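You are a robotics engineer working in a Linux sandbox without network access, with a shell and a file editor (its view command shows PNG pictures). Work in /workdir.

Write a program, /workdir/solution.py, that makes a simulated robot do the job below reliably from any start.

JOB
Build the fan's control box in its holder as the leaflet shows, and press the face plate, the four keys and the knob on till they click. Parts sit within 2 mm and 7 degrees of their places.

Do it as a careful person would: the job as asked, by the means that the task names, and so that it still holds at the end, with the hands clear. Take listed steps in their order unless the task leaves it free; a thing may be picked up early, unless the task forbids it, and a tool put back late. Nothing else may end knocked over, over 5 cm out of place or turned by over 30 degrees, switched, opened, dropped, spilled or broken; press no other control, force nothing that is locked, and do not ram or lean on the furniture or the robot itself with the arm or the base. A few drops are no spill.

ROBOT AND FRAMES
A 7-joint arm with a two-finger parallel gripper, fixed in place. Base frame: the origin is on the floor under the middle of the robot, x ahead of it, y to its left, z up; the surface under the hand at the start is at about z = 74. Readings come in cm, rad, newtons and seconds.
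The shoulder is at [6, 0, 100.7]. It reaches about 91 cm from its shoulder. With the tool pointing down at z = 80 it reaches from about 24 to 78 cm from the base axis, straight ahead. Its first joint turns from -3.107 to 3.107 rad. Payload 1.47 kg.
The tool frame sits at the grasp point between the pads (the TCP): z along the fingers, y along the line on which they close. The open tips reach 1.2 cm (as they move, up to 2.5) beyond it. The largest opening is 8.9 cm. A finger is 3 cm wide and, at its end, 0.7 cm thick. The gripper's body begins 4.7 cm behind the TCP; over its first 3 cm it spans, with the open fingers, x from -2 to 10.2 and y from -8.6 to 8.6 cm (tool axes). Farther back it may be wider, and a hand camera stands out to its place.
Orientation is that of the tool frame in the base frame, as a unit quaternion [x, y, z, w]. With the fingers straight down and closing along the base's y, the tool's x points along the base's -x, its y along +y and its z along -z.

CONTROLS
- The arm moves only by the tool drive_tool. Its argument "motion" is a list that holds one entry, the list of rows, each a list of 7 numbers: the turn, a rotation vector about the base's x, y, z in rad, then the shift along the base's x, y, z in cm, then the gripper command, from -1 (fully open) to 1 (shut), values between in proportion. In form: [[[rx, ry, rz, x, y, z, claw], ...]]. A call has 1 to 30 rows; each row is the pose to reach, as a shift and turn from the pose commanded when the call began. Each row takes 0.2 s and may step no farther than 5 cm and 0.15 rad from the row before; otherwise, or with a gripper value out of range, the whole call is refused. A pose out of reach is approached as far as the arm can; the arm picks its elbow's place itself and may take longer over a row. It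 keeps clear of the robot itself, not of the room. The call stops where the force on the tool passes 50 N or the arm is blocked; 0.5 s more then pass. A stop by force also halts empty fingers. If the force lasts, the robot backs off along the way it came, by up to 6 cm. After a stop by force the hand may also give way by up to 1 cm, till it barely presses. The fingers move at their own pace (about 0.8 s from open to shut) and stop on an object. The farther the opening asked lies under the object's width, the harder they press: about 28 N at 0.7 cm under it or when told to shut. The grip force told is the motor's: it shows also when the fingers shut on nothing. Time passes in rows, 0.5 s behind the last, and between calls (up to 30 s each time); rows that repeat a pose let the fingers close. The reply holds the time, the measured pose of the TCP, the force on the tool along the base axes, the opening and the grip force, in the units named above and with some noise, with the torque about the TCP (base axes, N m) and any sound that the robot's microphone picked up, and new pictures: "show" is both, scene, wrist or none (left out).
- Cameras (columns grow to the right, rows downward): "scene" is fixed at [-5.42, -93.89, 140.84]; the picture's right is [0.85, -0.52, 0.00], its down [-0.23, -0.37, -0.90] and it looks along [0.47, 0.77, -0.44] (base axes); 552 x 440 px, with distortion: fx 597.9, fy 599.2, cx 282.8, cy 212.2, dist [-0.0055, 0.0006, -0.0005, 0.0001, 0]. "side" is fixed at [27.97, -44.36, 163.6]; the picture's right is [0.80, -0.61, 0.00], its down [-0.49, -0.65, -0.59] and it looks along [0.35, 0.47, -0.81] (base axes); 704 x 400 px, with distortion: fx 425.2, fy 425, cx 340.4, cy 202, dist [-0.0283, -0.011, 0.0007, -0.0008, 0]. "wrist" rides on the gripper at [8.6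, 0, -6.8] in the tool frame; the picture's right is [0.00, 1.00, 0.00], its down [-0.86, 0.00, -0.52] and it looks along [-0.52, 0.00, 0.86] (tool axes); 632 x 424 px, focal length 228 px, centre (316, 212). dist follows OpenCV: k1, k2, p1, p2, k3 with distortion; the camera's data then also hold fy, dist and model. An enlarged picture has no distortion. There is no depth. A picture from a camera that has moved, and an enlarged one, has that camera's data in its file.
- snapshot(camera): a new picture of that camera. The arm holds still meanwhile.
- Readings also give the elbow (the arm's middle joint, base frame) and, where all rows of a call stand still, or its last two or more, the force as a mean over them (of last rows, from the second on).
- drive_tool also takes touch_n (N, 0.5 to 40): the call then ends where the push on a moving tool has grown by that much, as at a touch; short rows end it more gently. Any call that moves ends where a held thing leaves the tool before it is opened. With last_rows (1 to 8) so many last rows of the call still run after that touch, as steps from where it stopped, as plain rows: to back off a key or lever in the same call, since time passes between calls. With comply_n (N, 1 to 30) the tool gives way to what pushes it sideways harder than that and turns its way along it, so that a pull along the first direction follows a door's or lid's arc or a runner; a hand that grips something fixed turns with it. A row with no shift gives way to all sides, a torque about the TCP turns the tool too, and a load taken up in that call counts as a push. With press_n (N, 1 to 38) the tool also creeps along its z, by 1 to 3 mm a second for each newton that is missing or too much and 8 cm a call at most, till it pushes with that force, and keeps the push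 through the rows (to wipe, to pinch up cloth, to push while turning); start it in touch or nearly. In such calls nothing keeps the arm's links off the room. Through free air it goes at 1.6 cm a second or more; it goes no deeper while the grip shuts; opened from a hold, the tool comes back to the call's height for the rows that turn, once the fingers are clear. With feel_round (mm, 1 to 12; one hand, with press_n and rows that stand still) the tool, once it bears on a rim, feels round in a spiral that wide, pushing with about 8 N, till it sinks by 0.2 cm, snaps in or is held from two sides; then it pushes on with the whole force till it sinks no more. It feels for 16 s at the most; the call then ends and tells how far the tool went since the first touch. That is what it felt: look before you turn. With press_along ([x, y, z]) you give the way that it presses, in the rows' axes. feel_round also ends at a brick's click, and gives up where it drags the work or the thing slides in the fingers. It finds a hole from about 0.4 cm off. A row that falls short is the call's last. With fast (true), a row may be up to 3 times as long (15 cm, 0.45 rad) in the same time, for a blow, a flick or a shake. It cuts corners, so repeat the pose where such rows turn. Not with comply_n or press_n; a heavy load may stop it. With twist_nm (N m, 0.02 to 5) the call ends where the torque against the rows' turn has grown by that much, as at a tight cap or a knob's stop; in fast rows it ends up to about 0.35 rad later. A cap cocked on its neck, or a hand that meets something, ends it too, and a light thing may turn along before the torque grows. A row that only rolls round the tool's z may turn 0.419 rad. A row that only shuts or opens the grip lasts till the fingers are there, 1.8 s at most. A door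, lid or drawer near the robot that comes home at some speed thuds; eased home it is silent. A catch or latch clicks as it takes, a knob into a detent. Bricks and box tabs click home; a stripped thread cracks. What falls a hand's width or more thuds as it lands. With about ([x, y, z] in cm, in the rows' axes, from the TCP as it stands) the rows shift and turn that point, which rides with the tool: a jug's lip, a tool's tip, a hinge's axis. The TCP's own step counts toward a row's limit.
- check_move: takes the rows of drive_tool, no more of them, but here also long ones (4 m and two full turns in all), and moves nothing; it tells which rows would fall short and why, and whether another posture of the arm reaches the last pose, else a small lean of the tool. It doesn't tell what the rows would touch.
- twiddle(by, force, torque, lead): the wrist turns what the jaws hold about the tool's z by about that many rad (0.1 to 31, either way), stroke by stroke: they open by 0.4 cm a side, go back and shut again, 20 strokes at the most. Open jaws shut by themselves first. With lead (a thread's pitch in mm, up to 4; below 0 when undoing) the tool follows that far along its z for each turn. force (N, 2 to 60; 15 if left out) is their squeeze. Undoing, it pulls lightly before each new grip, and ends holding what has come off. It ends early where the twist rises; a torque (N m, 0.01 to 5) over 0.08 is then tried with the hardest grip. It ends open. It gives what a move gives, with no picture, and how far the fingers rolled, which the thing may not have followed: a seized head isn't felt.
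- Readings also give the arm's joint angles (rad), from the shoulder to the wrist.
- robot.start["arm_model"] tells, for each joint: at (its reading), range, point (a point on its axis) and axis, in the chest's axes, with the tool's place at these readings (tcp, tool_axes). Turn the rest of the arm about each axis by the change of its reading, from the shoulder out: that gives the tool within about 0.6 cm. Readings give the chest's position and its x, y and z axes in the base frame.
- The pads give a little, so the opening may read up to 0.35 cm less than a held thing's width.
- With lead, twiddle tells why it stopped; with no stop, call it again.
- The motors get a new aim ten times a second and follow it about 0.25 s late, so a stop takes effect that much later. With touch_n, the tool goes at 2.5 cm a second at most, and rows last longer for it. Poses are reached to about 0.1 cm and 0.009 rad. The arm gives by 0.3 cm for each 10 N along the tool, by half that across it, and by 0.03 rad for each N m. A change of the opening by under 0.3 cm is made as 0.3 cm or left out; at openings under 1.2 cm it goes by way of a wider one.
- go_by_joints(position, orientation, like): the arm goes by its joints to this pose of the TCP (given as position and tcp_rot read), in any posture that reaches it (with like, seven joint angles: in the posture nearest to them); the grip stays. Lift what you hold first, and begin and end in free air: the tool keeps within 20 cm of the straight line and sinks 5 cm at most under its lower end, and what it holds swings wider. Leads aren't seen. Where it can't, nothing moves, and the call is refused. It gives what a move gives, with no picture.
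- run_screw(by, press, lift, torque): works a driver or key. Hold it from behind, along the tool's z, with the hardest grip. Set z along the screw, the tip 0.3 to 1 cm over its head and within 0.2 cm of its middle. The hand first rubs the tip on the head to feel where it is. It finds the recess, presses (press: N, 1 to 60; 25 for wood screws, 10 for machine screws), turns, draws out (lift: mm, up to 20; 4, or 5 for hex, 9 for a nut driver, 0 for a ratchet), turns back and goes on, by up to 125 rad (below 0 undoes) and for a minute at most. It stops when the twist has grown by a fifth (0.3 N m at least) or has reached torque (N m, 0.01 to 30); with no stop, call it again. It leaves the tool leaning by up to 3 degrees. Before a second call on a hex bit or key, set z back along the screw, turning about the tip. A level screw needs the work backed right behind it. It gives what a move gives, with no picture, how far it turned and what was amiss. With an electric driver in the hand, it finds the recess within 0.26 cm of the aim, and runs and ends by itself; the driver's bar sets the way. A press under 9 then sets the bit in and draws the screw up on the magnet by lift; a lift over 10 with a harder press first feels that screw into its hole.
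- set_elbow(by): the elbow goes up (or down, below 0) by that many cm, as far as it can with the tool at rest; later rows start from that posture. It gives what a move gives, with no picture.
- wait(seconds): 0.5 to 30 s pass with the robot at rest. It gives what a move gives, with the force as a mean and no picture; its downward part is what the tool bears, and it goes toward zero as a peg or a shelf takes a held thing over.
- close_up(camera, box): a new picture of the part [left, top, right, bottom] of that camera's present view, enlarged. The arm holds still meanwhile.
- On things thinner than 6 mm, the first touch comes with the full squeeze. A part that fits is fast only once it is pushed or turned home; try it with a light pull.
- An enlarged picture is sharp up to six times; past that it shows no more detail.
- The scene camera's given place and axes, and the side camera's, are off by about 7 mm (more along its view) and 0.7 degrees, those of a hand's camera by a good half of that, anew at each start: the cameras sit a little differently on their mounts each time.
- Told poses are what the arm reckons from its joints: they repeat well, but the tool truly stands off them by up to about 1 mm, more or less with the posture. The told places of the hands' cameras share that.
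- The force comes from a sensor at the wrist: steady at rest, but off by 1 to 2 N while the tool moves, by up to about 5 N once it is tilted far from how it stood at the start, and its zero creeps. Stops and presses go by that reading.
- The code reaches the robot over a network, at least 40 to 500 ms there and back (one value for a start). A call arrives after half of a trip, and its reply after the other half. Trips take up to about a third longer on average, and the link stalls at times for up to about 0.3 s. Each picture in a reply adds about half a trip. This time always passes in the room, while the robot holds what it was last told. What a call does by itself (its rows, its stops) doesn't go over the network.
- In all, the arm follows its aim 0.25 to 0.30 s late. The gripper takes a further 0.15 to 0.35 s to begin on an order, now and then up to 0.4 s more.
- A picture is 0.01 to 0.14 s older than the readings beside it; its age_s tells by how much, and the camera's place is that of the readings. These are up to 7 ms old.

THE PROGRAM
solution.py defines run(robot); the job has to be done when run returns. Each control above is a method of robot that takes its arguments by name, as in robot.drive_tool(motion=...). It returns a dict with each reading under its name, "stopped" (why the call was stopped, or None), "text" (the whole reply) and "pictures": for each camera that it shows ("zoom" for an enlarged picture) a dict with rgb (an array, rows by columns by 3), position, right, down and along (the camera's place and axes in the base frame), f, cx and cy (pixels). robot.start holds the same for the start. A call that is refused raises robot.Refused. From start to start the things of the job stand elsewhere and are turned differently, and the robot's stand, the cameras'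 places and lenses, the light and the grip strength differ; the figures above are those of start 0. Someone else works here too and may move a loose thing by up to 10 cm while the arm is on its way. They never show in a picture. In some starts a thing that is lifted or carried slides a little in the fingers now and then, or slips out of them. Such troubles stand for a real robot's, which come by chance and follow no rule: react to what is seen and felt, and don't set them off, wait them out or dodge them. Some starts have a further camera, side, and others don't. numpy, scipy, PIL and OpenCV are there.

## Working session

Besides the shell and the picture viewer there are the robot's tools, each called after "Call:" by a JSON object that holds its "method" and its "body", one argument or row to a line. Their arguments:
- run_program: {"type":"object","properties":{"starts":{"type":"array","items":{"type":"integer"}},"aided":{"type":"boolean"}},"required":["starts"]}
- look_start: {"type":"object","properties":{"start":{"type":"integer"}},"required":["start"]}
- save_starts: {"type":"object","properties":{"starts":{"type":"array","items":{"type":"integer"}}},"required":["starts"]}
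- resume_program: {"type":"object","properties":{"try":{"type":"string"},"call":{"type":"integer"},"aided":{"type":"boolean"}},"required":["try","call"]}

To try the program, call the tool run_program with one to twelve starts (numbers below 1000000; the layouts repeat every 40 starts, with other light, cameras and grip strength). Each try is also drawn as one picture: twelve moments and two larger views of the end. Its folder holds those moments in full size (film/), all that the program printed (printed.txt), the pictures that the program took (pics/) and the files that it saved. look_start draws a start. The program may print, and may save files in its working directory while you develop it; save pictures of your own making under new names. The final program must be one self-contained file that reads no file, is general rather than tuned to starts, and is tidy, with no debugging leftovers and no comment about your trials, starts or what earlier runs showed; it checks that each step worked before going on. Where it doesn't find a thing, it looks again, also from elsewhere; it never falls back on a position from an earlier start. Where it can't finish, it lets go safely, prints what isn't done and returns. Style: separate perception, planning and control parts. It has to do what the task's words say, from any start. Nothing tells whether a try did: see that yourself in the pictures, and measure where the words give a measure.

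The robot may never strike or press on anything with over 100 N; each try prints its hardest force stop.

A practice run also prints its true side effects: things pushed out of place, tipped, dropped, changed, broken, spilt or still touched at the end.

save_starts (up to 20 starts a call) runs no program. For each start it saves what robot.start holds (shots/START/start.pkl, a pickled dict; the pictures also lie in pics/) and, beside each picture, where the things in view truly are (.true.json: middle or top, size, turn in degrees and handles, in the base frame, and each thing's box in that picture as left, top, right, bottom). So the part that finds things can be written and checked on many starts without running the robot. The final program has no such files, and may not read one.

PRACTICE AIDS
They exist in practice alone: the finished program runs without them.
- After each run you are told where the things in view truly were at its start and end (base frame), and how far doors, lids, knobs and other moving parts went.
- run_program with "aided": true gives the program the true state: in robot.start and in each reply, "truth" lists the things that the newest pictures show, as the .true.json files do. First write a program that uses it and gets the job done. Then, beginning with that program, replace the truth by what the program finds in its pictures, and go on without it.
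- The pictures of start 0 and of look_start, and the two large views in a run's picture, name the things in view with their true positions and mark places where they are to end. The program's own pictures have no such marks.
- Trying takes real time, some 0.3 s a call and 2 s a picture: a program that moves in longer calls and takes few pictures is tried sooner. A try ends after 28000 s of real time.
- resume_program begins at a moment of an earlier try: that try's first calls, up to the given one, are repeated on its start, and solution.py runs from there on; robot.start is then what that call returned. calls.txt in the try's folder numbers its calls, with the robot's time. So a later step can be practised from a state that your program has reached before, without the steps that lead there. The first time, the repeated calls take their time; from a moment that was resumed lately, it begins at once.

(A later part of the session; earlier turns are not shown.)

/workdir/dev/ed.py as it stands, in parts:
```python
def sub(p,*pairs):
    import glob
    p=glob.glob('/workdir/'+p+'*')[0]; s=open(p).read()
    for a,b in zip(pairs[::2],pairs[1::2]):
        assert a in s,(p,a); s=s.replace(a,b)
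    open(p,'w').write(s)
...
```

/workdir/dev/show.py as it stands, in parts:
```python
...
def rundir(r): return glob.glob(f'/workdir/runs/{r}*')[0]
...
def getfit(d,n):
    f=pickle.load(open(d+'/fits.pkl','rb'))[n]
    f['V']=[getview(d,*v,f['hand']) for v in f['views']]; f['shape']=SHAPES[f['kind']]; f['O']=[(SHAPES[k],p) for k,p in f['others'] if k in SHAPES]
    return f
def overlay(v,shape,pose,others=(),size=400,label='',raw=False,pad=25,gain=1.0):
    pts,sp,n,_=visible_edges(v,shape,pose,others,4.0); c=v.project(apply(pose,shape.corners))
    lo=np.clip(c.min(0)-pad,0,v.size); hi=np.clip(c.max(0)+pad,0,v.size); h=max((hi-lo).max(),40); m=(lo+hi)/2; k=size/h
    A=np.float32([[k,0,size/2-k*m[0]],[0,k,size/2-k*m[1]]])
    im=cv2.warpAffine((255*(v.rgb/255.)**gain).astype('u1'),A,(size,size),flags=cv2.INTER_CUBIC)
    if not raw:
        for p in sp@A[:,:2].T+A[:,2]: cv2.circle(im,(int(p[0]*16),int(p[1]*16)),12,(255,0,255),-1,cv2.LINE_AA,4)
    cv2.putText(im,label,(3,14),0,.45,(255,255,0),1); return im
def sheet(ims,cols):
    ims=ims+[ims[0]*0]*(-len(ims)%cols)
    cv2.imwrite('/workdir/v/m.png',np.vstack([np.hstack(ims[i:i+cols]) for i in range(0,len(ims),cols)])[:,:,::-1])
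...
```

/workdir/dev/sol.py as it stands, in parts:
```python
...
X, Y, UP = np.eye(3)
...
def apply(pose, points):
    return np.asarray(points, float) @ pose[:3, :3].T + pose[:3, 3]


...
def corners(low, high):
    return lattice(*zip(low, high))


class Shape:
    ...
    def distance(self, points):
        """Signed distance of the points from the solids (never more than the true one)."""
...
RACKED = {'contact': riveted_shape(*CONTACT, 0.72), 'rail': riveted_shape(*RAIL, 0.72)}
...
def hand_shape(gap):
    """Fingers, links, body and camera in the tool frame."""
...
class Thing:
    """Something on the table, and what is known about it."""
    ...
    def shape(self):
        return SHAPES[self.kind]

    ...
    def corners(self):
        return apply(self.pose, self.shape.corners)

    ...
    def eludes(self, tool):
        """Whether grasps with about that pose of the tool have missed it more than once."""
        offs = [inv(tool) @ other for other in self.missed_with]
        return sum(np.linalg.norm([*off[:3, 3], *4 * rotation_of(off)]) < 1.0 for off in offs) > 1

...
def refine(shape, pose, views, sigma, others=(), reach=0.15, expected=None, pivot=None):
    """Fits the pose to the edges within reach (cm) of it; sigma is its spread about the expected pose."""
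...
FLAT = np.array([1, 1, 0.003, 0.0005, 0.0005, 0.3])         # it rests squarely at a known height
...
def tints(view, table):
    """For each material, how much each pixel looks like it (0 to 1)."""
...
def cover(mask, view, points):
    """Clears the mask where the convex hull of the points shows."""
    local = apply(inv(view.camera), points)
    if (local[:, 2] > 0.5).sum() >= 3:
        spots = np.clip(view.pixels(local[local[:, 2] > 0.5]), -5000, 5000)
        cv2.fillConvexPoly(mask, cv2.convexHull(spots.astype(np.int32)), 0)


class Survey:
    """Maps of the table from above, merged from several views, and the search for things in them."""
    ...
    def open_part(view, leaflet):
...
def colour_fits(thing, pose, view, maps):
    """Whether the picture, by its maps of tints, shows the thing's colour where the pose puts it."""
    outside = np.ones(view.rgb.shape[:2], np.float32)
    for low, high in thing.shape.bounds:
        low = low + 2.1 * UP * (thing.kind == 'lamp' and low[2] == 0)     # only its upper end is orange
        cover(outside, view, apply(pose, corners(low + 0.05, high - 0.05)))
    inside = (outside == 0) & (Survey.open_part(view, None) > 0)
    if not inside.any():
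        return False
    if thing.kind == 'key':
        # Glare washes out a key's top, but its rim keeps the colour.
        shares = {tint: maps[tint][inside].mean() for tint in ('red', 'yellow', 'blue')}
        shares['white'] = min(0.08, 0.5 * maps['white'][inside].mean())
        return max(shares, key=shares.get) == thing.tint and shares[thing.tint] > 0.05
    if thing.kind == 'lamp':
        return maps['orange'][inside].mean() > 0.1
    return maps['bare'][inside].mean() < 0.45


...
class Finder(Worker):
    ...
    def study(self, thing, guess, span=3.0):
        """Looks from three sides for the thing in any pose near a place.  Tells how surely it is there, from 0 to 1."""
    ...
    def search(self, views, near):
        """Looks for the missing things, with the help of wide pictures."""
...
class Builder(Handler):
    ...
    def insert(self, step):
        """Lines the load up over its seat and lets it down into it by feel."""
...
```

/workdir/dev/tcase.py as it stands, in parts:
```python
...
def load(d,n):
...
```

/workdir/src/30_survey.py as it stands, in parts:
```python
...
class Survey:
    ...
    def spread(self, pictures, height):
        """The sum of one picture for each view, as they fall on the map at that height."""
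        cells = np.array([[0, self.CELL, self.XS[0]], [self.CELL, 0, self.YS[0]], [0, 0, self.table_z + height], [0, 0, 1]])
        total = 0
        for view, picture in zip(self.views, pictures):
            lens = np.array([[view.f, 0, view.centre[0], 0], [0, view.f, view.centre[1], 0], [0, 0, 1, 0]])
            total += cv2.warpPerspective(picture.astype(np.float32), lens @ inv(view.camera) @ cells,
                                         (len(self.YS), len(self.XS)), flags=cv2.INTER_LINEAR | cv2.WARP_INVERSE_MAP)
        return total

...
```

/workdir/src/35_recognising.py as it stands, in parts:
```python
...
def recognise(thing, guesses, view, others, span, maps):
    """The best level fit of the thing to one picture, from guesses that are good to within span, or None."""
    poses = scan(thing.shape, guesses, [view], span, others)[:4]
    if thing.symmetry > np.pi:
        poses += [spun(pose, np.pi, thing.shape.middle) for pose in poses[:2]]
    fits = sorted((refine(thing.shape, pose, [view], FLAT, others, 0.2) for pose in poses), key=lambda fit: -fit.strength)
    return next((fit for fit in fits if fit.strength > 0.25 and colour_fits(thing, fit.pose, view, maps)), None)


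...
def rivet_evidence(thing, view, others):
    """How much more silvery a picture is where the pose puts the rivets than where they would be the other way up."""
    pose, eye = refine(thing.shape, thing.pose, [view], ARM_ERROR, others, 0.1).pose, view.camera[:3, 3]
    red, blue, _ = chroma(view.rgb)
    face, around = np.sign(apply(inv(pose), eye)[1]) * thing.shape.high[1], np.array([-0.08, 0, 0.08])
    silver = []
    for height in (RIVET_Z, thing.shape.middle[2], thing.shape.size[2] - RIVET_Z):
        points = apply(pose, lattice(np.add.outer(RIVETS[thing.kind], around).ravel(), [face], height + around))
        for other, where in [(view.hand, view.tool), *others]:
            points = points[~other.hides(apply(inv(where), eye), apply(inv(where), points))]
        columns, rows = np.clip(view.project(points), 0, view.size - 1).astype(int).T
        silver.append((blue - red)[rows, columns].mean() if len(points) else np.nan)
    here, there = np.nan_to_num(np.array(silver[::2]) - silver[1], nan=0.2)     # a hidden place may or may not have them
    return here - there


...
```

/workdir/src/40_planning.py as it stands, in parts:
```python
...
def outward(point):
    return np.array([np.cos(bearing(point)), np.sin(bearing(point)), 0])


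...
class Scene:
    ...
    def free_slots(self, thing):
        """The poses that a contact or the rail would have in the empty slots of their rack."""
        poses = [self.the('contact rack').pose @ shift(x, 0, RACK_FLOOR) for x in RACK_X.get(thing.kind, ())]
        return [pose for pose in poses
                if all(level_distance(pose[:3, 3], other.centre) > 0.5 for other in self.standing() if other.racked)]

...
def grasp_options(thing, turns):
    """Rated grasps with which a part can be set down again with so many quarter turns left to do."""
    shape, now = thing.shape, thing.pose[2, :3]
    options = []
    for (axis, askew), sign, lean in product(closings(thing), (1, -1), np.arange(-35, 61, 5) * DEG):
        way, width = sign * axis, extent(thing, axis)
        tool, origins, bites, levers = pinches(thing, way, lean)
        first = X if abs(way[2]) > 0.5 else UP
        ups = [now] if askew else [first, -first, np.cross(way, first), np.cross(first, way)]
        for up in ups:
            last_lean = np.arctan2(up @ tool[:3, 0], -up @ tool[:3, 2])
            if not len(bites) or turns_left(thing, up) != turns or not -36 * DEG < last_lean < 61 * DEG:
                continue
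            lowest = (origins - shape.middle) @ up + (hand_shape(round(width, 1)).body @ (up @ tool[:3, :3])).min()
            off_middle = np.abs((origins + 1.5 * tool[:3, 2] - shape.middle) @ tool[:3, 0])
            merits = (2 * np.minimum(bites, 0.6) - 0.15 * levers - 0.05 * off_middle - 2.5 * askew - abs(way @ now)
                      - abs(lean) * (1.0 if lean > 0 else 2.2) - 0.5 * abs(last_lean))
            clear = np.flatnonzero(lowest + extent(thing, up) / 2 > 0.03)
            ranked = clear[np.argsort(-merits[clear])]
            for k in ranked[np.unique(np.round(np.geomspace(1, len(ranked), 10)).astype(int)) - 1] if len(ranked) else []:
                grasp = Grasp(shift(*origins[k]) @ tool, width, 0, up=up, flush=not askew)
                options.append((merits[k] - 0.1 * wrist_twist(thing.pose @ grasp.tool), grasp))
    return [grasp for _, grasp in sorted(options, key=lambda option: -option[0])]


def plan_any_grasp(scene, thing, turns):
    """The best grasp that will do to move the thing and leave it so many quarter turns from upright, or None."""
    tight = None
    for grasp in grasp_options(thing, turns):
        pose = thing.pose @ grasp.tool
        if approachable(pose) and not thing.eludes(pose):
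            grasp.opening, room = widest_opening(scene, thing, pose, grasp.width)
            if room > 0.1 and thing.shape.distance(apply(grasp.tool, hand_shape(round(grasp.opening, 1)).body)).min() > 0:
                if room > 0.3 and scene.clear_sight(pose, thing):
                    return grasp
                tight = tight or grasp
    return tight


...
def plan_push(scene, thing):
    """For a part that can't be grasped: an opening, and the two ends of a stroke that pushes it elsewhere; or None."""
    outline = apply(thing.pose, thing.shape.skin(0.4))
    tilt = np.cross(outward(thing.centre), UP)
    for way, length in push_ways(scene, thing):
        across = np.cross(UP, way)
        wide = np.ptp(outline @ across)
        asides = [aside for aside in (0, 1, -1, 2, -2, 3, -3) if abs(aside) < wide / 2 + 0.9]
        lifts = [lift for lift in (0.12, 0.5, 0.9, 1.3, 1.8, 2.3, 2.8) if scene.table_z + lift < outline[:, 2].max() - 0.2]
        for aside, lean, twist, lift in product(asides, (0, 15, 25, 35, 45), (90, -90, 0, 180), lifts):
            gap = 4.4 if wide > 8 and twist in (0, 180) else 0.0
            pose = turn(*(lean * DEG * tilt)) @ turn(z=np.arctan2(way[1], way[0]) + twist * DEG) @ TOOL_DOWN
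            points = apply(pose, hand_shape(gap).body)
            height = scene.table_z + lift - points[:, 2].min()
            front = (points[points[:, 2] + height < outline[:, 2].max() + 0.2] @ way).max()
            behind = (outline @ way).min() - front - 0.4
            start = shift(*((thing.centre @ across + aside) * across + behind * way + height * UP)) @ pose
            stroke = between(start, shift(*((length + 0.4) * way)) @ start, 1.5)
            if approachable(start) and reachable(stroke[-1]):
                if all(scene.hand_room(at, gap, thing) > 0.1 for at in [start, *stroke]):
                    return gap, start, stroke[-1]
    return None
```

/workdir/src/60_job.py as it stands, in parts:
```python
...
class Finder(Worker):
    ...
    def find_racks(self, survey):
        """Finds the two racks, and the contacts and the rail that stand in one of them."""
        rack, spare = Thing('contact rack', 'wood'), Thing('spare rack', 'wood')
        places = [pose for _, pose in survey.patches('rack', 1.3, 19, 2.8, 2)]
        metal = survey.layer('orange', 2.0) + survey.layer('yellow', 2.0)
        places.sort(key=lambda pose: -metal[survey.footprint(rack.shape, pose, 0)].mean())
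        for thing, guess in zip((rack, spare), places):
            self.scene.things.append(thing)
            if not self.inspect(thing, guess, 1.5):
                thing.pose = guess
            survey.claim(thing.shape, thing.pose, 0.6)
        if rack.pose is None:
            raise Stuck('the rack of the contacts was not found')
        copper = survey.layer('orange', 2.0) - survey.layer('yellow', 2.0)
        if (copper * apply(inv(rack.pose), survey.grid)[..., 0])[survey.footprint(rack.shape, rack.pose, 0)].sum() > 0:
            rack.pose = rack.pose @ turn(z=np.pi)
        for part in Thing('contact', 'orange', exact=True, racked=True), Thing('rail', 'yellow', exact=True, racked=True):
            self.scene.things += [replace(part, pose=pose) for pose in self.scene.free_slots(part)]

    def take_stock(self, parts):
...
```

```bash
cd /workdir; grep -v "drive\|TRUTH" runs/032_start9/log.txt | cut -c1-170 | head -120
```

```text
[369] build_in orange contact x-1.8
[370] overview
[388]  = overview 
[388] search  
[388] find contact  
[388] inspect contact (58.614,-9.039,74.458|-89.73)
[390]   fit#0 recognise contact (58.577,-9.004,74.458|-86.47) s0.88/0.86
[390]  = inspect 0.863902802537338
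[390]  = find True
[390] pick contact grasp(0.000,-1.150,3.797|-90.00) w1.2 o2.6
[391] look_over contact (57.430,-9.075,78.254|-176.47)
[391] unwind
[393]    UNWOUND [-0.155, -0.253, -0.014, 2.21, -0.005, 1.185, 0.002]
[395]   fit#4 look_over contact v[395] (58.470,-9.006,74.458|-89.70) s0.82/0.82
[398]   fit#5 pinpoint contact v[395, 398] (58.574,-9.028,74.245|-89.72 t-0.7,-2.1) s0.43/0.66
[398]   fit#6 pinpoint contact v[395, 398] (58.510,-9.010,74.087|-89.71) s0.43/0.60
[398]  = look_over True
[398] lower_round contact grasp(0.000,-1.150,3.797|-90.00) w1.2 o2.6
[400]  = lower_round True
[403]  ! pick Setback the contact is not where it was
[410] recheck  
[410] search  
[410] find contact  
[410] inspect contact (58.614,-9.039,74.458|-89.73)
[412]   fit#7 recognise contact (58.576,-9.019,74.458|-87.10) s0.86/0.86
[412]  = inspect 0.8569297165403935
[412]  = find True
[412] pick contact grasp(0.000,-1.150,3.797|-90.00) w1.2 o2.6
[413] look_over contact (57.427,-9.077,78.254|-177.10)
[415]   fit#11 look_over contact v[415] (58.477,-8.991,74.458|-89.69) s0.82/0.82
[418]   fit#12 pinpoint contact v[415, 418] (58.573,-9.123,74.211|-89.95 t-3.0,-1.8) s0.44/0.69
[418]   fit#13 pinpoint contact v[415, 418] (58.505,-9.026,74.183|-89.76) s0.45/0.65
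[418]  = look_over True
[418] lower_round contact grasp(0.000,-1.150,3.797|-90.00) w1.2 o2.6
[420]  = lower_round True
[423]  ! pick Setback the contact is not where it was
[430] recheck  
[430] look_again white key
[430] inspect white key (69.430,-3.760,74.081|14.04)
[432]   fit#14 recognise white key (69.420,-3.735,74.078|13.75) s0.72/0.72
[432] study white key (69.420,-3.735,74.078|13.75) 1.5
[438]   fit#108 fallen white key c[69.4 -3.8 74.8] up[-0.  0.  1.] s0.68 true[-0.1  0.1 -0. ] tilt 2
[438]  = study 0.6841445221730912
[438]  = inspect 0.6841445221730912
[438]  = look_again 0.6841445221730912
[438] search  
[438] find contact  
[438] inspect contact (58.614,-9.039,74.458|-89.73)
[440]   fit#111 recognise contact (58.600,-8.992,74.458|-86.28) s0.87/0.86
[440]  = inspect 0.8580984646263692
[440]  = find True
[440] rearrange contact orange contact x-1.8
[440] pick contact grasp(0.000,-0.103,3.497|-90.00) w1.2 o2.6 up[0. 0. 1.] True
[441] look_over contact (58.497,-8.999,77.955|-176.28)
[443]   fit#113 look_over contact v[443] (58.503,-9.023,74.458|-89.72) s0.83/0.83
[446]   fit#114 pinpoint contact v[443, 446] (58.612,-8.921,74.369|-89.51 t1.8,-2.7) s0.35/0.57
[446]   fit#115 pinpoint contact v[443, 446] (58.502,-8.993,74.449|-89.73) s0.22/0.45
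[446]  = look_over False
[448]  ! pick Setback the contact is not where it was
[448]  ! rearrange Setback the contact is not where it was
[455] recheck  
[455] search  
[455] find contact  
[455] inspect contact (58.614,-9.039,74.458|-89.73)
[457]   fit#116 recognise contact (58.602,-9.003,74.458|-86.60) s0.89/0.88
[457]  = inspect 0.8793728475675646
[457] inspect contact (58.629,-12.039,74.458|-89.73)
[459]   fit#120 recognise contact (58.585,-11.994,74.458|-87.20) s0.88/0.87
[459]  = inspect 0.8734452201856547
[459]  = find True
[459] pick contact grasp(0.000,-1.150,3.797|-90.00) w1.2 o2.6
[460] look_over contact (57.436,-12.051,78.254|-177.20)
[462]   fit#124 look_over contact v[462] (58.503,-11.999,74.458|-89.67) s0.81/0.81
[465]   fit#125 pinpoint contact v[462, 465] (58.605,-12.112,74.251|-89.84 t-2.4,-2.1) s0.53/0.73
[465]   fit#126 pinpoint contact v[462, 465] (58.545,-12.043,74.073|-89.71) s0.43/0.61
[465]  = look_over True
[465] lower_round contact grasp(0.000,-1.150,3.797|-90.00) w1.2 o2.6
[467]  = lower_round True
[470]  ! pick Setback the contact is not where it was
[477] recheck  
[477] look_again white key
[477] inspect white key (69.441,-3.758,74.078|-165.54)
[479]   fit#127 recognise white key (69.409,-3.731,74.078|-166.26) s0.70/0.70
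[479] study white key (69.409,-3.731,74.078|-166.26) 1.5
[481] unwind
[483]    UNWOUND [0.063, -0.253, 0.002, 2.211, 0.0, 1.183, 0.003]
[487]   fit#209 fallen white key c[69.4 -3.8 74.8] up[0. 0. 1.] s0.73 true[-0.1  0.1 -0. ] tilt 2
[487]  = study 0.7280122270137279
[487]  = inspect 0.7280122270137279
[487]  = look_again 0.7280122270137279
[487] search  
[487] find contact  
[487] inspect contact (58.614,-9.039,74.458|-89.73)
[489]   fit#212 recognise contact (58.597,-8.986,74.458|-86.42) s0.88/0.86
[489]  = inspect 0.8626848735015493
[489] inspect contact (58.629,-12.039,74.458|-89.73)
[491]   fit#216 recognise contact (58.595,-11.997,74.458|-86.74) s0.88/0.87
[491]  = inspect 0.8706672147270758
[491]  = find True
[491] pick contact grasp(0.000,-1.150,3.797|-90.00) w1.2 o2.6
[492] look_over contact (57.447,-12.062,78.254|-176.74)
[494]   fit#218 look_over contact v[494] (58.496,-12.010,74.458|-89.68) s0.84/0.84
[497]   fit#219 pinpoint contact v[494, 497] (58.600,-12.096,74.272|-89.85 t-2.5,-2.2) s0.45/0.70
[497]   fit#220 pinpoint contact v[494, 497] (58.499,-12.010,74.439|-89.73) s0.30/0.51
[497]  = look_over True
[497] lower_round contact grasp(0.000,-1.150,3.797|-90.00) w1.2 o2.6
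[499]  = lower_round True
[502]  ! pick Setback the contact is not where it was
[509] recheck  
[509] look_again white key
[509] inspect white key (69.435,-3.756,74.091|-166.10)
[511]   fit#222 recognise white key (69.423,-3.761,74.078|-166.22) s0.73/0.73
[511] study white key (69.423,-3.761,74.078|-166.22) 1.5
[517]   fit#329 fallen white key c[69.4 -3.8 74.9] up[-0. -0.  1.] s0.71 true[-0.1  0.1 -0.1] tilt 2
[517]  = study 0.714149294838113
[517]  = inspect 0.714149294838113
[517]  = look_again 0.714149294838113
[517] search  
[517] find contact  
[517] inspect contact (58.614,-9.039,74.458|-89.73)
```

```bash
cd /workdir; grep "recognise contact\|pinpoint contact" runs/032_start9/log.txt | cut -c1-170 | tail -12; cat > /tmp/t5.py <<'EOF'
import sys,re; sys.path.insert(0,'/workdir/dev')
from show import *
np.set_printoptions(precision=2,suppress=True)
ims=[]
for r in sys.argv[1:]:
  d=rundir(r); st=pickle.load(open(sorted(glob.glob(d+'/state*.pkl'))[0],'rb'))
  for l in open(d+'/log.txt'):
    if m:=re.search(r'fit#(\d+) (recognise|fallen) (contact|rail)',l):
        f=getfit(d,int(m[1])); v=f['V'][0]; maps=tints(v,st['table']); sh=f['shape']
        out=np.ones(v.rgb.shape[:2],np.float32); cover(out,v,apply(f['pose'],corners(sh.low+.05,sh.high-.05))); ins=(out==0)&(Survey.open_part(v,None)>0)
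        print(r,l.strip()[:110],{k:round(float(maps[k][ins].mean()),2) for k in('orange','red','yellow','glare','wood')})
        ims.append(overlay(v,sh,f['pose'],f['O'],160,m[1],True,gain=.8))
sheet(ims[:24],6)
EOF
python3 /tmp/t5.py 032_start9
```

```text
[536]   fit#339 recognise contact (58.598,-9.015,74.458|-91.40) s0.97/0.97
[542]   fit#342 pinpoint contact v[539, 542] (58.577,-8.895,74.521|-89.92 t-1.7,2.2) s0.47/0.60
[542]   fit#343 pinpoint contact v[539, 542] (58.646,-8.837,74.460|-92.32) s0.53/0.61
[556]   fit#344 recognise contact (58.580,-9.017,74.458|-92.94) s0.90/0.90
[558]   fit#351 recognise contact (58.574,-12.015,74.458|92.70) s0.89/0.88
[564]   fit#353 pinpoint contact v[561, 564] (58.606,-12.114,74.395|90.00 t-2.9,-2.6) s0.35/0.60
[564]   fit#354 pinpoint contact v[561, 564] (58.503,-12.005,74.444|90.33) s0.24/0.47
[585]   fit#458 recognise contact (58.597,-8.998,74.458|-91.21) s0.99/0.99
[587]   fit#460 recognise contact (58.603,-12.007,74.458|-86.57) s0.87/0.86
[589]   fit#465 recognise contact (58.613,-14.992,74.458|-90.02) s0.89/0.89
[595]   fit#468 pinpoint contact v[592, 595] (58.609,-15.013,74.413|-91.03 t0.2,-2.9) s0.97/0.97
[595]   fit#469 pinpoint contact v[592, 595] (58.535,-15.016,74.450|-93.63) s0.92/0.94
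032_start9 [390]   fit#0 recognise contact (58.577,-9.004,74.458|-86.47) s0.88/0.86 {'orange': 0.0, 'red': 0.0, 'yellow': 0.0, 'glare': 0.0, 'wood': 0.99}
032_start9 [412]   fit#7 recognise contact (58.576,-9.019,74.458|-87.10) s0.86/0.86 {'orange': 0.0, 'red': 0.0, 'yellow': 0.0, 'glare': 0.0, 'wood': 0.99}
032_start9 [440]   fit#111 recognise contact (58.600,-8.992,74.458|-86.28) s0.87/0.86 {'orange': 0.0, 'red': 0.0, 'yellow': 0.0, 'glare': 0.0, 'wood': 0.98}
032_start9 [457]   fit#116 recognise contact (58.602,-9.003,74.458|-86.60) s0.89/0.88 {'orange': 0.0, 'red': 0.0, 'yellow': 0.0, 'glare': 0.0, 'wood': 0.98}
032_start9 [459]   fit#120 recognise contact (58.585,-11.994,74.458|-87.20) s0.88/0.87 {'orange': 0.0, 'red': 0.0, 'yellow': 0.0, 'glare': 0.0, 'wood': 1.0}
032_start9 [489]   fit#212 recognise contact (58.597,-8.986,74.458|-86.42) s0.88/0.86 {'orange': 0.0, 'red': 0.0, 'yellow': 0.0, 'glare': 0.0, 'wood': 0.98}
032_start9 [491]   fit#216 recognise contact (58.595,-11.997,74.458|-86.74) s0.88/0.87 {'orange': 0.0, 'red': 0.0, 'yellow': 0.0, 'glare': 0.0, 'wood': 1.0}
032_start9 [519]   fit#333 recognise contact (58.591,-9.018,74.458|-86.44) s0.89/0.89 {'orange': 0.0, 'red': 0.0, 'yellow': 0.0, 'glare': 0.0, 'wood': 0.99}
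032_start9 [536]   fit#339 recognise contact (58.598,-9.015,74.458|-91.40) s0.97/0.97 {'orange': 0.0, 'red': 0.0, 'yellow': 0.0, 'glare': 0.0, 'wood': 0.97}
032_start9 [556]   fit#344 recognise contact (58.580,-9.017,74.458|-92.94) s0.90/0.90 {'orange': 0.0, 'red': 0.0, 'yellow': 0.0, 'glare': 0.0, 'wood': 0.98}
032_start9 [558]   fit#351 recognise contact (58.574,-12.015,74.458|92.70) s0.89/0.88 {'orange': 0.0, 'red': 0.0, 'yellow': 0.0, 'glare': 0.0, 'wood': 1.0}
032_start9 [585]   fit#458 recognise contact (58.597,-8.998,74.458|-91.21) s0.99/0.99 {'orange': 0.0, 'red': 0.0, 'yellow': 0.0, 'glare': 0.0, 'wood': 0.99}
032_start9 [587]   fit#460 recognise contact (58.603,-12.007,74.458|-86.57) s0.87/0.86 {'orange': 0.0, 'red': 0.0, 'yellow': 0.0, 'glare': 0.0, 'wood': 1.0}
032_start9 [589]   fit#465 recognise contact (58.613,-14.992,74.458|-90.02) s0.89/0.89 {'orange': 0.17, 'red': 0.0, 'yellow': 0.02, 'glare': 0.78, 'wood': 0.09}
```

```bash
cd /workdir; for r in 029_start0 029_start10 029_start12 029_start13 029_start14 029_start16 030_start15 030_start17 030_start18 030_start19 030_start7 030_start9 031_start7 031_start9 031_start14 031_start16 031_start18; do python3 /tmp/t5.py $r 2>/dev/null; done > /tmp/wood.txt; python3 - <<'EOF'
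import re
for l in open('/tmp/wood.txt'):
    s=float(re.search(r' s(\d\.\d+)',l)[1]); w=float(re.search(r"'wood': ([\d.]+)",l)[1])
    if s>=.45 and w>.4: print(l.strip()[:200])
print(len(open('/tmp/wood.txt').readlines()))
EOF
```

```text
029_start0 [36]   fit#78 recognise contact rack (63.542,-17.525,74.059|89.76) s0.85/0.85 {'orange': 0.02, 'red': 0.0, 'yellow': 0.07, 'glare': 0.06, 'wood': 0.87}
029_start0 [422]   fit#600 fallen contact c[53.5  2.7 74.3] up[-0.  1. -0.] s0.88 true[-0.  -0.  -0.1] tilt 90 {'orange': 0.29, 'red': 0.0, 'yellow': 0.0, 'glare': 0.59, 'wood': 0.59}
029_start0 [452]   fit#687 fallen contact c[50.6 -6.4 74.3] up[-0.  1.  0.] s0.87 true[-0.   0.  -0.1] tilt 90 {'orange': 0.36, 'red': 0.0, 'yellow': 0.0, 'glare': 0.54, 'wood': 0.55}
029_start0 [479]   fit#787 fallen contact c[50.6 -6.4 74.3] up[ 0. -1. -0.] s0.83 true[ 0.   0.  -0.1] tilt 90 {'orange': 0.36, 'red': 0.0, 'yellow': 0.0, 'glare': 0.7, 'wood': 0.54}
029_start10 [36]   fit#78 recognise contact rack (63.473,-27.584,73.945|89.81) s0.88/0.88 {'orange': 0.03, 'red': 0.0, 'yellow': 0.06, 'glare': 0.01, 'wood': 0.87}
029_start10 [241]   fit#324 fallen contact c[ 62.2 -16.8  75.1] up[ 0. -0.  1.] s0.93 true[-0.   0.   0.1] tilt 0 {'orange': 0.43, 'red': 0.0, 'yellow': 0.07, 'glare': 0.0, 'wood': 0.47}
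029_start12 [36]   fit#78 recognise contact rack (58.413,-2.403,73.946|90.19) s0.97/0.97 {'orange': 0.03, 'red': 0.0, 'yellow': 0.07, 'glare': 0.05, 'wood': 0.87}
029_start13 [38]   fit#78 recognise contact rack (58.420,-12.688,73.928|89.91) s1.00/1.00 {'orange': 0.02, 'red': 0.0, 'yellow': 0.07, 'glare': 0.01, 'wood': 0.87}
029_start13 [524]   fit#1025 recognise contact (64.863,-12.475,73.928|-119.79) s0.96/0.96 {'orange': 0.19, 'red': 0.0, 'yellow': 0.0, 'glare': 0.76, 'wood': 0.51}
029_start14 [36]   fit#78 recognise contact rack (68.456,-17.613,73.924|89.31) s0.86/0.86 {'orange': 0.03, 'red': 0.0, 'yellow': 0.07, 'glare': 0.04, 'wood': 0.88}
029_start14 [452]   fit#764 recognise contact (57.125,0.032,73.924|177.72) s0.79/0.79 {'orange': 0.23, 'red': 0.0, 'yellow': 0.01, 'glare': 0.69, 'wood': 0.71}
029_start16 [36]   fit#78 recognise contact rack (63.514,-7.607,74.022|89.74) s0.99/0.99 {'orange': 0.03, 'red': 0.0, 'yellow': 0.07, 'glare': 0.01, 'wood': 0.86}
030_start15 [36]   fit#79 recognise contact rack (58.541,-2.465,73.949|90.02) s0.84/0.84 {'orange': 0.03, 'red': 0.0, 'yellow': 0.05, 'glare': 0.06, 'wood': 0.87}
030_start17 [36]   fit#80 recognise contact rack (58.419,-17.456,73.915|90.18) s0.91/0.91 {'orange': 0.02, 'red': 0.0, 'yellow': 0.06, 'glare': 0.06, 'wood': 0.87}
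030_start18 [36]   fit#78 recognise contact rack (63.481,-22.517,74.009|89.96) s0.98/0.98 {'orange': 0.02, 'red': 0.0, 'yellow': 0.04, 'glare': 0.05, 'wood': 0.87}
030_start18 [525]   fit#677 fallen contact c[ 52.2 -13.3  74.6] up[ 1. -0. -0.] s0.83 true[ 0. -0.  0.] tilt 90 {'orange': 0.24, 'red': 0.0, 'yellow': 0.05, 'glare': 0.4, 'wood': 0.61}
030_start18 [551]   fit#783 fallen contact c[ 52.1 -13.3  75.1] up[ 0.  0. -1.] s0.86 true[ 0.1 -0.   0.1] tilt 180 {'orange': 0.24, 'red': 0.0, 'yellow': 0.13, 'glare': 0.26, 'wood': 0.44}
030_start18 [577]   fit#868 fallen contact c[ 52.1 -13.2  74.6] up[ 1.  0. -0.] s0.72 true[ 0. -0.  0.] tilt 90 {'orange': 0.25, 'red': 0.0, 'yellow': 0.05, 'glare': 0.4, 'wood': 0.58}
030_start18 [603]   fit#978 fallen contact c[ 49.3 -12.4  75.2] up[ 0. -0.  1.] s0.94 true[ 0.1  0.  -0.1] tilt 0 {'orange': 0.25, 'red': 0.0, 'yellow': 0.06, 'glare': 0.39, 'wood': 0.54}
030_start19 [38]   fit#78 recognise contact rack (63.504,-17.498,73.986|89.87) s0.99/0.99 {'orange': 0.02, 'red': 0.0, 'yellow': 0.04, 'glare': 0.07, 'wood': 0.87}
030_start19 [366]   fit#614 fallen contact c[51.9  9.2 75.2] up[ 0. -0.  1.] s0.83 true[ 0.  -0.1  0. ] tilt 0 {'orange': 0.16, 'red': 0.01, 'yellow': 0.17, 'glare': 0.27, 'wood': 0.55}
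030_start7 [38]   fit#78 recognise contact rack (63.487,-17.583,73.968|89.88) s0.99/0.99 {'orange': 0.02, 'red': 0.0, 'yellow': 0.07, 'glare': 0.06, 'wood': 0.86}
030_start9 [36]   fit#78 recognise contact rack (58.656,-17.548,74.150|90.15) s0.83/0.83 {'orange': 0.01, 'red': 0.0, 'yellow': 0.02, 'glare': 0.63, 'wood': 0.77}
030_start9 [546]   fit#1387 fallen contact c[52.1 -2.  76.1] up[-0.09  0.25  0.96] s0.48 true[ 3.7 -5.1 -0.9] tilt 0 {'orange': 0.0, 'red': 0.0, 'yellow': 0.01, 'glare': 0.8, 'wood': 0.46}
030_start9 [927]   fit#2590 fallen contact c[52.1 -2.  76.1] up[ 0.08 -0.25  0.96] s0.45 true[ 3.7 -5.1 -0.9] tilt 0 {'orange': 0.0, 'red': 0.0, 'yellow': 0.01, 'glare': 0.8, 'wood': 0.49}
030_start9 [945]   fit#2744 fallen contact c[67.4  1.9 75.6] up[ 0.98 -0.22 -0.  ] s0.50 true[-9.5  9.1  0.9] tilt 0 {'orange': 0.0, 'red': 0.0, 'yellow': 0.0, 'glare': 1.0, 'wood': 0.88}
030_start9 [1226]   fit#3397 fallen contact c[67.4  1.9 75.5] up[0.97 0.22 0.01] s0.46 true[-9.5  9.1  1. ] tilt 0 {'orange': 0.0, 'red': 0.0, 'yellow': 0.0, 'glare': 1.0, 'wood': 0.76}
031_start7 [38]   fit#78 recognise contact rack (63.488,-17.591,74.100|89.92) s0.84/0.84 {'orange': 0.02, 'red': 0.0, 'yellow': 0.07, 'glare': 0.06, 'wood': 0.86}
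031_start9 [36]   fit#78 recognise contact rack (58.655,-17.539,74.078|90.27) s0.84/0.84 {'orange': 0.01, 'red': 0.0, 'yellow': 0.02, 'glare': 0.62, 'wood': 0.78}
031_start9 [329]   fit#431 fallen contact c[49.9  2.2 74.7] up[1. 0. 0.] s0.72 true[-0.2 -0.1 -0.1] tilt 90 {'orange': 0.15, 'red': 0.0, 'yellow': 0.13, 'glare': 0.42, 'wood': 0.6}
031_start9 [381]   fit#510 fallen contact c[49.9  2.1 74.7] up[1. 0. 0.] s0.78 true[-0.2  0.  -0.1] tilt 90 {'orange': 0.12, 'red': 0.0, 'yellow': 0.09, 'glare': 0.4, 'wood': 0.53}
031_start9 [458]   fit#860 fallen contact c[48.  -2.9 75.2] up[0. 0. 1.] s0.74 true[-0.1  0.  -0.1] tilt 0 {'orange': 0.09, 'red': 0.0, 'yellow': 0.15, 'glare': 0.24, 'wood': 0.49}
031_start14 [36]   fit#78 recognise contact rack (68.493,-17.601,73.983|89.43) s0.87/0.87 {'orange': 0.03, 'red': 0.0, 'yellow': 0.07, 'glare': 0.05, 'wood': 0.88}
031_start16 [36]   fit#78 recognise contact rack (63.518,-7.631,74.030|89.82) s0.84/0.84 {'orange': 0.03, 'red': 0.0, 'yellow': 0.07, 'glare': 0.01, 'wood': 0.86}
031_start18 [36]   fit#78 recognise contact rack (63.480,-22.510,74.004|89.96) s1.00/1.00 {'orange': 0.02, 'red': 0.0, 'yellow': 0.05, 'glare': 0.05, 'wood': 0.86}
031_start18 [541]   fit#1038 fallen contact c[55.3 -0.9 75.1] up[ 0.   -0.03  1.  ] s0.85 true[ 0.   0.1 -0. ] tilt 0 {'orange': 0.38, 'red': 0.0, 'yellow': 0.14, 'glare': 0.28, 'wood': 0.43}
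259
```

```bash
cd /workdir; python3 - <<'EOF'
import re
R=[]
for l in open('/tmp/wood.txt'):
    if 'rack' in l: continue
    s=float(re.search(r' s(\d\.\d+)',l)[1]); d=eval(l[l.index('{'):])
    own=d['orange']+d['red'] if 'contact' in l else d['yellow']
    if s>=.45: R.append((own,l.strip()[:200]))
for o,l in sorted(R)[:22]: print(round(o,2),l)
EOF
```

```text
0.0 030_start15 [477]   fit#758 fallen contact c[79.1 48.3 74.9] up[1. 0. 0.] s0.46 true[-24.8 -23.4   1.6] tilt 0 {'orange': 0.0, 'red': 0.0, 'yellow': 0.0, 'glare': 0.0, 'wood': 0.0}
0.0 030_start9 [1226]   fit#3397 fallen contact c[67.4  1.9 75.5] up[0.97 0.22 0.01] s0.46 true[-9.5  9.1  1. ] tilt 0 {'orange': 0.0, 'red': 0.0, 'yellow': 0.0, 'glare': 1.0, 'wood': 0.76}
0.0 030_start9 [1232]   fit#3450 fallen contact c[67.4  1.8 75.5] up[ 0.97 -0.25  0.02] s0.50 true[-9.5  9.2  1. ] tilt 0 {'orange': 0.0, 'red': 0.0, 'yellow': 0.0, 'glare': 1.0, 'wood': 0.22}
0.0 030_start9 [546]   fit#1387 fallen contact c[52.1 -2.  76.1] up[-0.09  0.25  0.96] s0.48 true[ 3.7 -5.1 -0.9] tilt 0 {'orange': 0.0, 'red': 0.0, 'yellow': 0.01, 'glare': 0.8, 'wood': 0.46}
0.0 030_start9 [927]   fit#2590 fallen contact c[52.1 -2.  76.1] up[ 0.08 -0.25  0.96] s0.45 true[ 3.7 -5.1 -0.9] tilt 0 {'orange': 0.0, 'red': 0.0, 'yellow': 0.01, 'glare': 0.8, 'wood': 0.49}
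0.0 030_start9 [945]   fit#2744 fallen contact c[67.4  1.9 75.6] up[ 0.98 -0.22 -0.  ] s0.50 true[-9.5  9.1  0.9] tilt 0 {'orange': 0.0, 'red': 0.0, 'yellow': 0.0, 'glare': 1.0, 'wood': 0.88}
0.02 029_start0 [789]   fit#1539 recognise rail (48.281,-22.589,74.059|-29.13) s0.57/0.57 {'orange': 0.0, 'red': 0.0, 'yellow': 0.02, 'glare': 0.69, 'wood': 0.1}
0.09 031_start9 [458]   fit#860 fallen contact c[48.  -2.9 75.2] up[0. 0. 1.] s0.74 true[-0.1  0.  -0.1] tilt 0 {'orange': 0.09, 'red': 0.0, 'yellow': 0.15, 'glare': 0.24, 'wood': 0.49}
0.1 030_start19 [629]   fit#1650 fallen rail c[ 56.2 -13.3  75.8] up[ 0. -1.  0.] s0.79 true[0. 0. 0.] tilt 90 {'orange': 0.0, 'red': 0.0, 'yellow': 0.1, 'glare': 0.94, 'wood': 0.01}
0.11 029_start0 [689]   fit#1286 recognise contact (50.959,-0.137,74.059|0.17) s0.88/0.88 {'orange': 0.11, 'red': 0.0, 'yellow': 0.0, 'glare': 0.8, 'wood': 0.12}
0.12 030_start19 [674]   fit#1836 fallen rail c[ 56.2 -13.4  75.8] up[-0.  1.  0.] s0.77 true[-0.  0.  0.] tilt 90 {'orange': 0.0, 'red': 0.0, 'yellow': 0.12, 'glare': 0.95, 'wood': 0.01}
0.12 031_start9 [381]   fit#510 fallen contact c[49.9  2.1 74.7] up[1. 0. 0.] s0.78 true[-0.2  0.  -0.1] tilt 90 {'orange': 0.12, 'red': 0.0, 'yellow': 0.09, 'glare': 0.4, 'wood': 0.53}
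0.15 031_start9 [329]   fit#431 fallen contact c[49.9  2.2 74.7] up[1. 0. 0.] s0.72 true[-0.2 -0.1 -0.1] tilt 90 {'orange': 0.15, 'red': 0.0, 'yellow': 0.13, 'glare': 0.42, 'wood': 0.6}
0.17 029_start0 [631]   fit#1082 recognise contact (51.222,-0.031,74.439|86.59) s0.88/0.83 {'orange': 0.17, 'red': 0.0, 'yellow': 0.0, 'glare': 0.66, 'wood': 0.28}
0.17 030_start19 [366]   fit#614 fallen contact c[51.9  9.2 75.2] up[ 0. -0.  1.] s0.83 true[ 0.  -0.1  0. ] tilt 0 {'orange': 0.16, 'red': 0.01, 'yellow': 0.17, 'glare': 0.27, 'wood': 0.55}
0.19 029_start13 [524]   fit#1025 recognise contact (64.863,-12.475,73.928|-119.79) s0.96/0.96 {'orange': 0.19, 'red': 0.0, 'yellow': 0.0, 'glare': 0.76, 'wood': 0.51}
0.19 030_start19 [494]   fit#1091 fallen rail c[ 54.9 -12.9  75.5] up[-0.31  0.95  0.05] s0.84 true[-0.   0.   0.1] tilt 93 {'orange': 0.0, 'red': 0.0, 'yellow': 0.19, 'glare': 0.91, 'wood': 0.0}
0.19 030_start19 [539]   fit#1287 fallen rail c[ 56.4 -13.2  75.8] up[ 0. -1.  0.] s0.81 true[ 0. -0.  0.] tilt 90 {'orange': 0.0, 'red': 0.0, 'yellow': 0.19, 'glare': 0.92, 'wood': 0.01}
0.19 030_start19 [719]   fit#2028 fallen rail c[ 57.1 -13.5  75.8] up[-0. -1.  0.] s0.77 true[ 0.  -0.1  0. ] tilt 90 {'orange': 0.0, 'red': 0.0, 'yellow': 0.19, 'glare': 0.94, 'wood': 0.01}
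0.2 029_start10 [381]   fit#584 recognise contact (50.933,3.163,73.945|1.75) s0.75/0.71 {'orange': 0.2, 'red': 0.0, 'yellow': 0.0, 'glare': 0.61, 'wood': 0.08}
0.21 030_start7 [1278]   fit#3666 fallen rail c[ 40.7 -11.1  74.1] up[ 0. -1.  0.] s0.76 true[-0.  -0.   0.1] tilt 90 {'orange': 0.0, 'red': 0.0, 'yellow': 0.21, 'glare': 0.74, 'wood': 0.01}
0.22 030_start7 [1317]   fit#3894 fallen rail c[44.5 -7.5 74.1] up[ 0. -1. -0.] s0.75 true[0.1 0.  0.1] tilt 90 {'orange': 0.0, 'red': 0.0, 'yellow': 0.22, 'glare': 0.93, 'wood': 0.01}
```

```bash
cd /workdir; cat > /tmp/e5.py <<'EOF'
import sys; sys.path.insert(0,'dev')
from ed import sub
sub('src/35_recognising.py', '''    return maps['bare'][inside].mean() < 0.45
''', '''    if thing.kind in RACKED and maps[thing.tint][inside].mean() < 0.03:     # an empty slot has the same outline
        return False
    return maps['bare'][inside].mean() < 0.45
''')
EOF
python3 /tmp/e5.py; dev/build.sh; (J=2 nohup python3 dev/treg.py 029 030 031 > /tmp/reg.txt 2>&1 &); awk 'length>120 {print FILENAME": "FNR": "length}' src/*.py; python3 -m pyflakes dev/sol.py 2>&1 | head; cat > /tmp/unused.py <<'EOF'
import ast,re,collections
s=open('/workdir/dev/sol.py').read(); t=ast.parse(s)
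names=collections.Counter(re.findall(r'[A-Za-z_]\w*',s))
for n in ast.walk(t):
    if isinstance(n,(ast.FunctionDef,ast.ClassDef)) and names[n.name]<2: print('unused',n.name)
for n in t.body:
    if isinstance(n,ast.Assign):
        for x in ast.walk(n.targets[0]):
            if isinstance(x,ast.Name) and names[x.id]<2: print('unused',x.id)
for f in ast.walk(t):
    if isinstance(f,ast.FunctionDef):
        st={x.id for x in ast.walk(f) if isinstance(x,ast.Name) and isinstance(x.ctx,ast.Store)}|{a.arg for a in f.args.args}
        ld={x.id for x in ast.walk(f) if isinstance(x,ast.Name) and isinstance(x.ctx,ast.Load)}
        for x in st-ld-{'_','self'}: print('local',f.name,x)
EOF
python3 /tmp/unused.py
```

```text
src/30_survey.py: 104: 124
src/35_recognising.py: 45: 122
src/35_recognising.py: 180: 121
src/40_planning.py: 406: 122
src/40_planning.py: 419: 122
src/40_planning.py: 473: 123
src/60_job.py: 196: 122
python3.13: No module named pyflakes
```

```bash
cd /workdir; cat > /tmp/e6.py <<'EOF'
import sys; sys.path.insert(0,'dev')
from ed import sub
sub('src/30_survey.py', '''        cells = np.array([[0, self.CELL, self.XS[0]], [self.CELL, 0, self.YS[0]], [0, 0, self.table_z + height], [0, 0, 1]])
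''', '''        cells = np.array([[0, self.CELL, self.XS[0]], [self.CELL, 0, self.YS[0]],
                          [0, 0, self.table_z + height], [0, 0, 1]])
''')
sub('src/35_recognising.py', '''    fits = sorted((refine(thing.shape, pose, [view], FLAT, others, 0.2) for pose in poses), key=lambda fit: -fit.strength)
''', '''    fits = [refine(thing.shape, pose, [view], FLAT, others, 0.2) for pose in poses]
    fits.sort(key=lambda fit: -fit.strength)
''', '''    here, there = np.nan_to_num(np.array(silver[::2]) - silver[1], nan=0.2)     # a hidden place may or may not have them
''', '''    here, there = np.nan_to_num(np.array(silver[::2]) - silver[1], nan=0.2)     # a hidden place may have them
''')
sub('src/40_planning.py', '''            for k in ranked[np.unique(np.round(np.geomspace(1, len(ranked), 10)).astype(int)) - 1] if len(ranked) else []:
''', '''            picks = np.unique(np.round(np.geomspace(1, len(ranked), 10)).astype(int)) - 1 if len(ranked) else []
            for k in ranked[picks]:
''', '''            if room > 0.1 and thing.shape.distance(apply(grasp.tool, hand_shape(round(grasp.opening, 1)).body)).min() > 0:
''', '''            hand = apply(grasp.tool, hand_shape(round(grasp.opening, 1)).body)
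            if room > 0.1 and thing.shape.distance(hand).min() > 0:
''', '''        lifts = [lift for lift in (0.12, 0.5, 0.9, 1.3, 1.8, 2.3, 2.8) if scene.table_z + lift < outline[:, 2].max() - 0.2]
''', '''        lifts = [lift for lift in (0.12, 0.5, 0.9, 1.3, 1.8, 2.3, 2.8) if scene.table_z + lift < top - 0.2]
''', '''    tilt = np.cross(outward(thing.centre), UP)
''', '''    tilt, top = np.cross(outward(thing.centre), UP), outline[:, 2].max()
''', '''height < outline[:, 2].max() + 0.2]''', '''height < top + 0.2]''')
sub('src/60_job.py', '''        for part in Thing('contact', 'orange', exact=True, racked=True), Thing('rail', 'yellow', exact=True, racked=True):
            self.scene.things += [replace(part, pose=pose) for pose in self.scene.free_slots(part)]
''', '''        for part in Thing('contact', 'orange'), Thing('rail', 'yellow'):
            for slot in self.scene.free_slots(part):
                self.scene.things.append(replace(part, pose=slot, exact=True, racked=True))
''')
EOF
python3 /tmp/e6.py; awk 'length>120 {print FILENAME": "FNR": "length}' src/*.py; cat src/*.py > /tmp/all.py; python3 -m py_compile /tmp/all.py; python3 -c "
import numpy as np
print(np.array([],int)[[]])"
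```

```text
[]
```

```bash
cd /workdir
for i in $(seq 57); do pgrep -f treg.py >/dev/null || break; sleep 10; done; cat /tmp/reg.txt | cut -c1-200
```

```text
(no output)
```

```bash
cd /workdir; while pgrep -f "dev/treg.py" >/dev/null; do sleep 10; done; cat /tmp/reg.txt | cut -c1-200
```

```text
Still running in the background as job /tmp/bash_jobs.1000/fca6fda0a949 (pid 2525).
```

```bash
kill -- -$(cat /tmp/bash_jobs.1000/fca6fda0a949/pid); ps aux | grep "treg" | grep -v grep | cut -c1-60,150-220; cat /tmp/reg.txt | cut -c1-200
```

```text
agent     2339  0.0  2.5 535652 105612 ?       Sl   06:14   /treg.py 029 030 031
agent     2354 99.3  2.5 510012 104668 ?       Rl   06:14  2/treg.py 029 030 031
agent     2355 99.2  3.0 531664 125812 ?       Rl   06:14  2/treg.py 029 030 031
```

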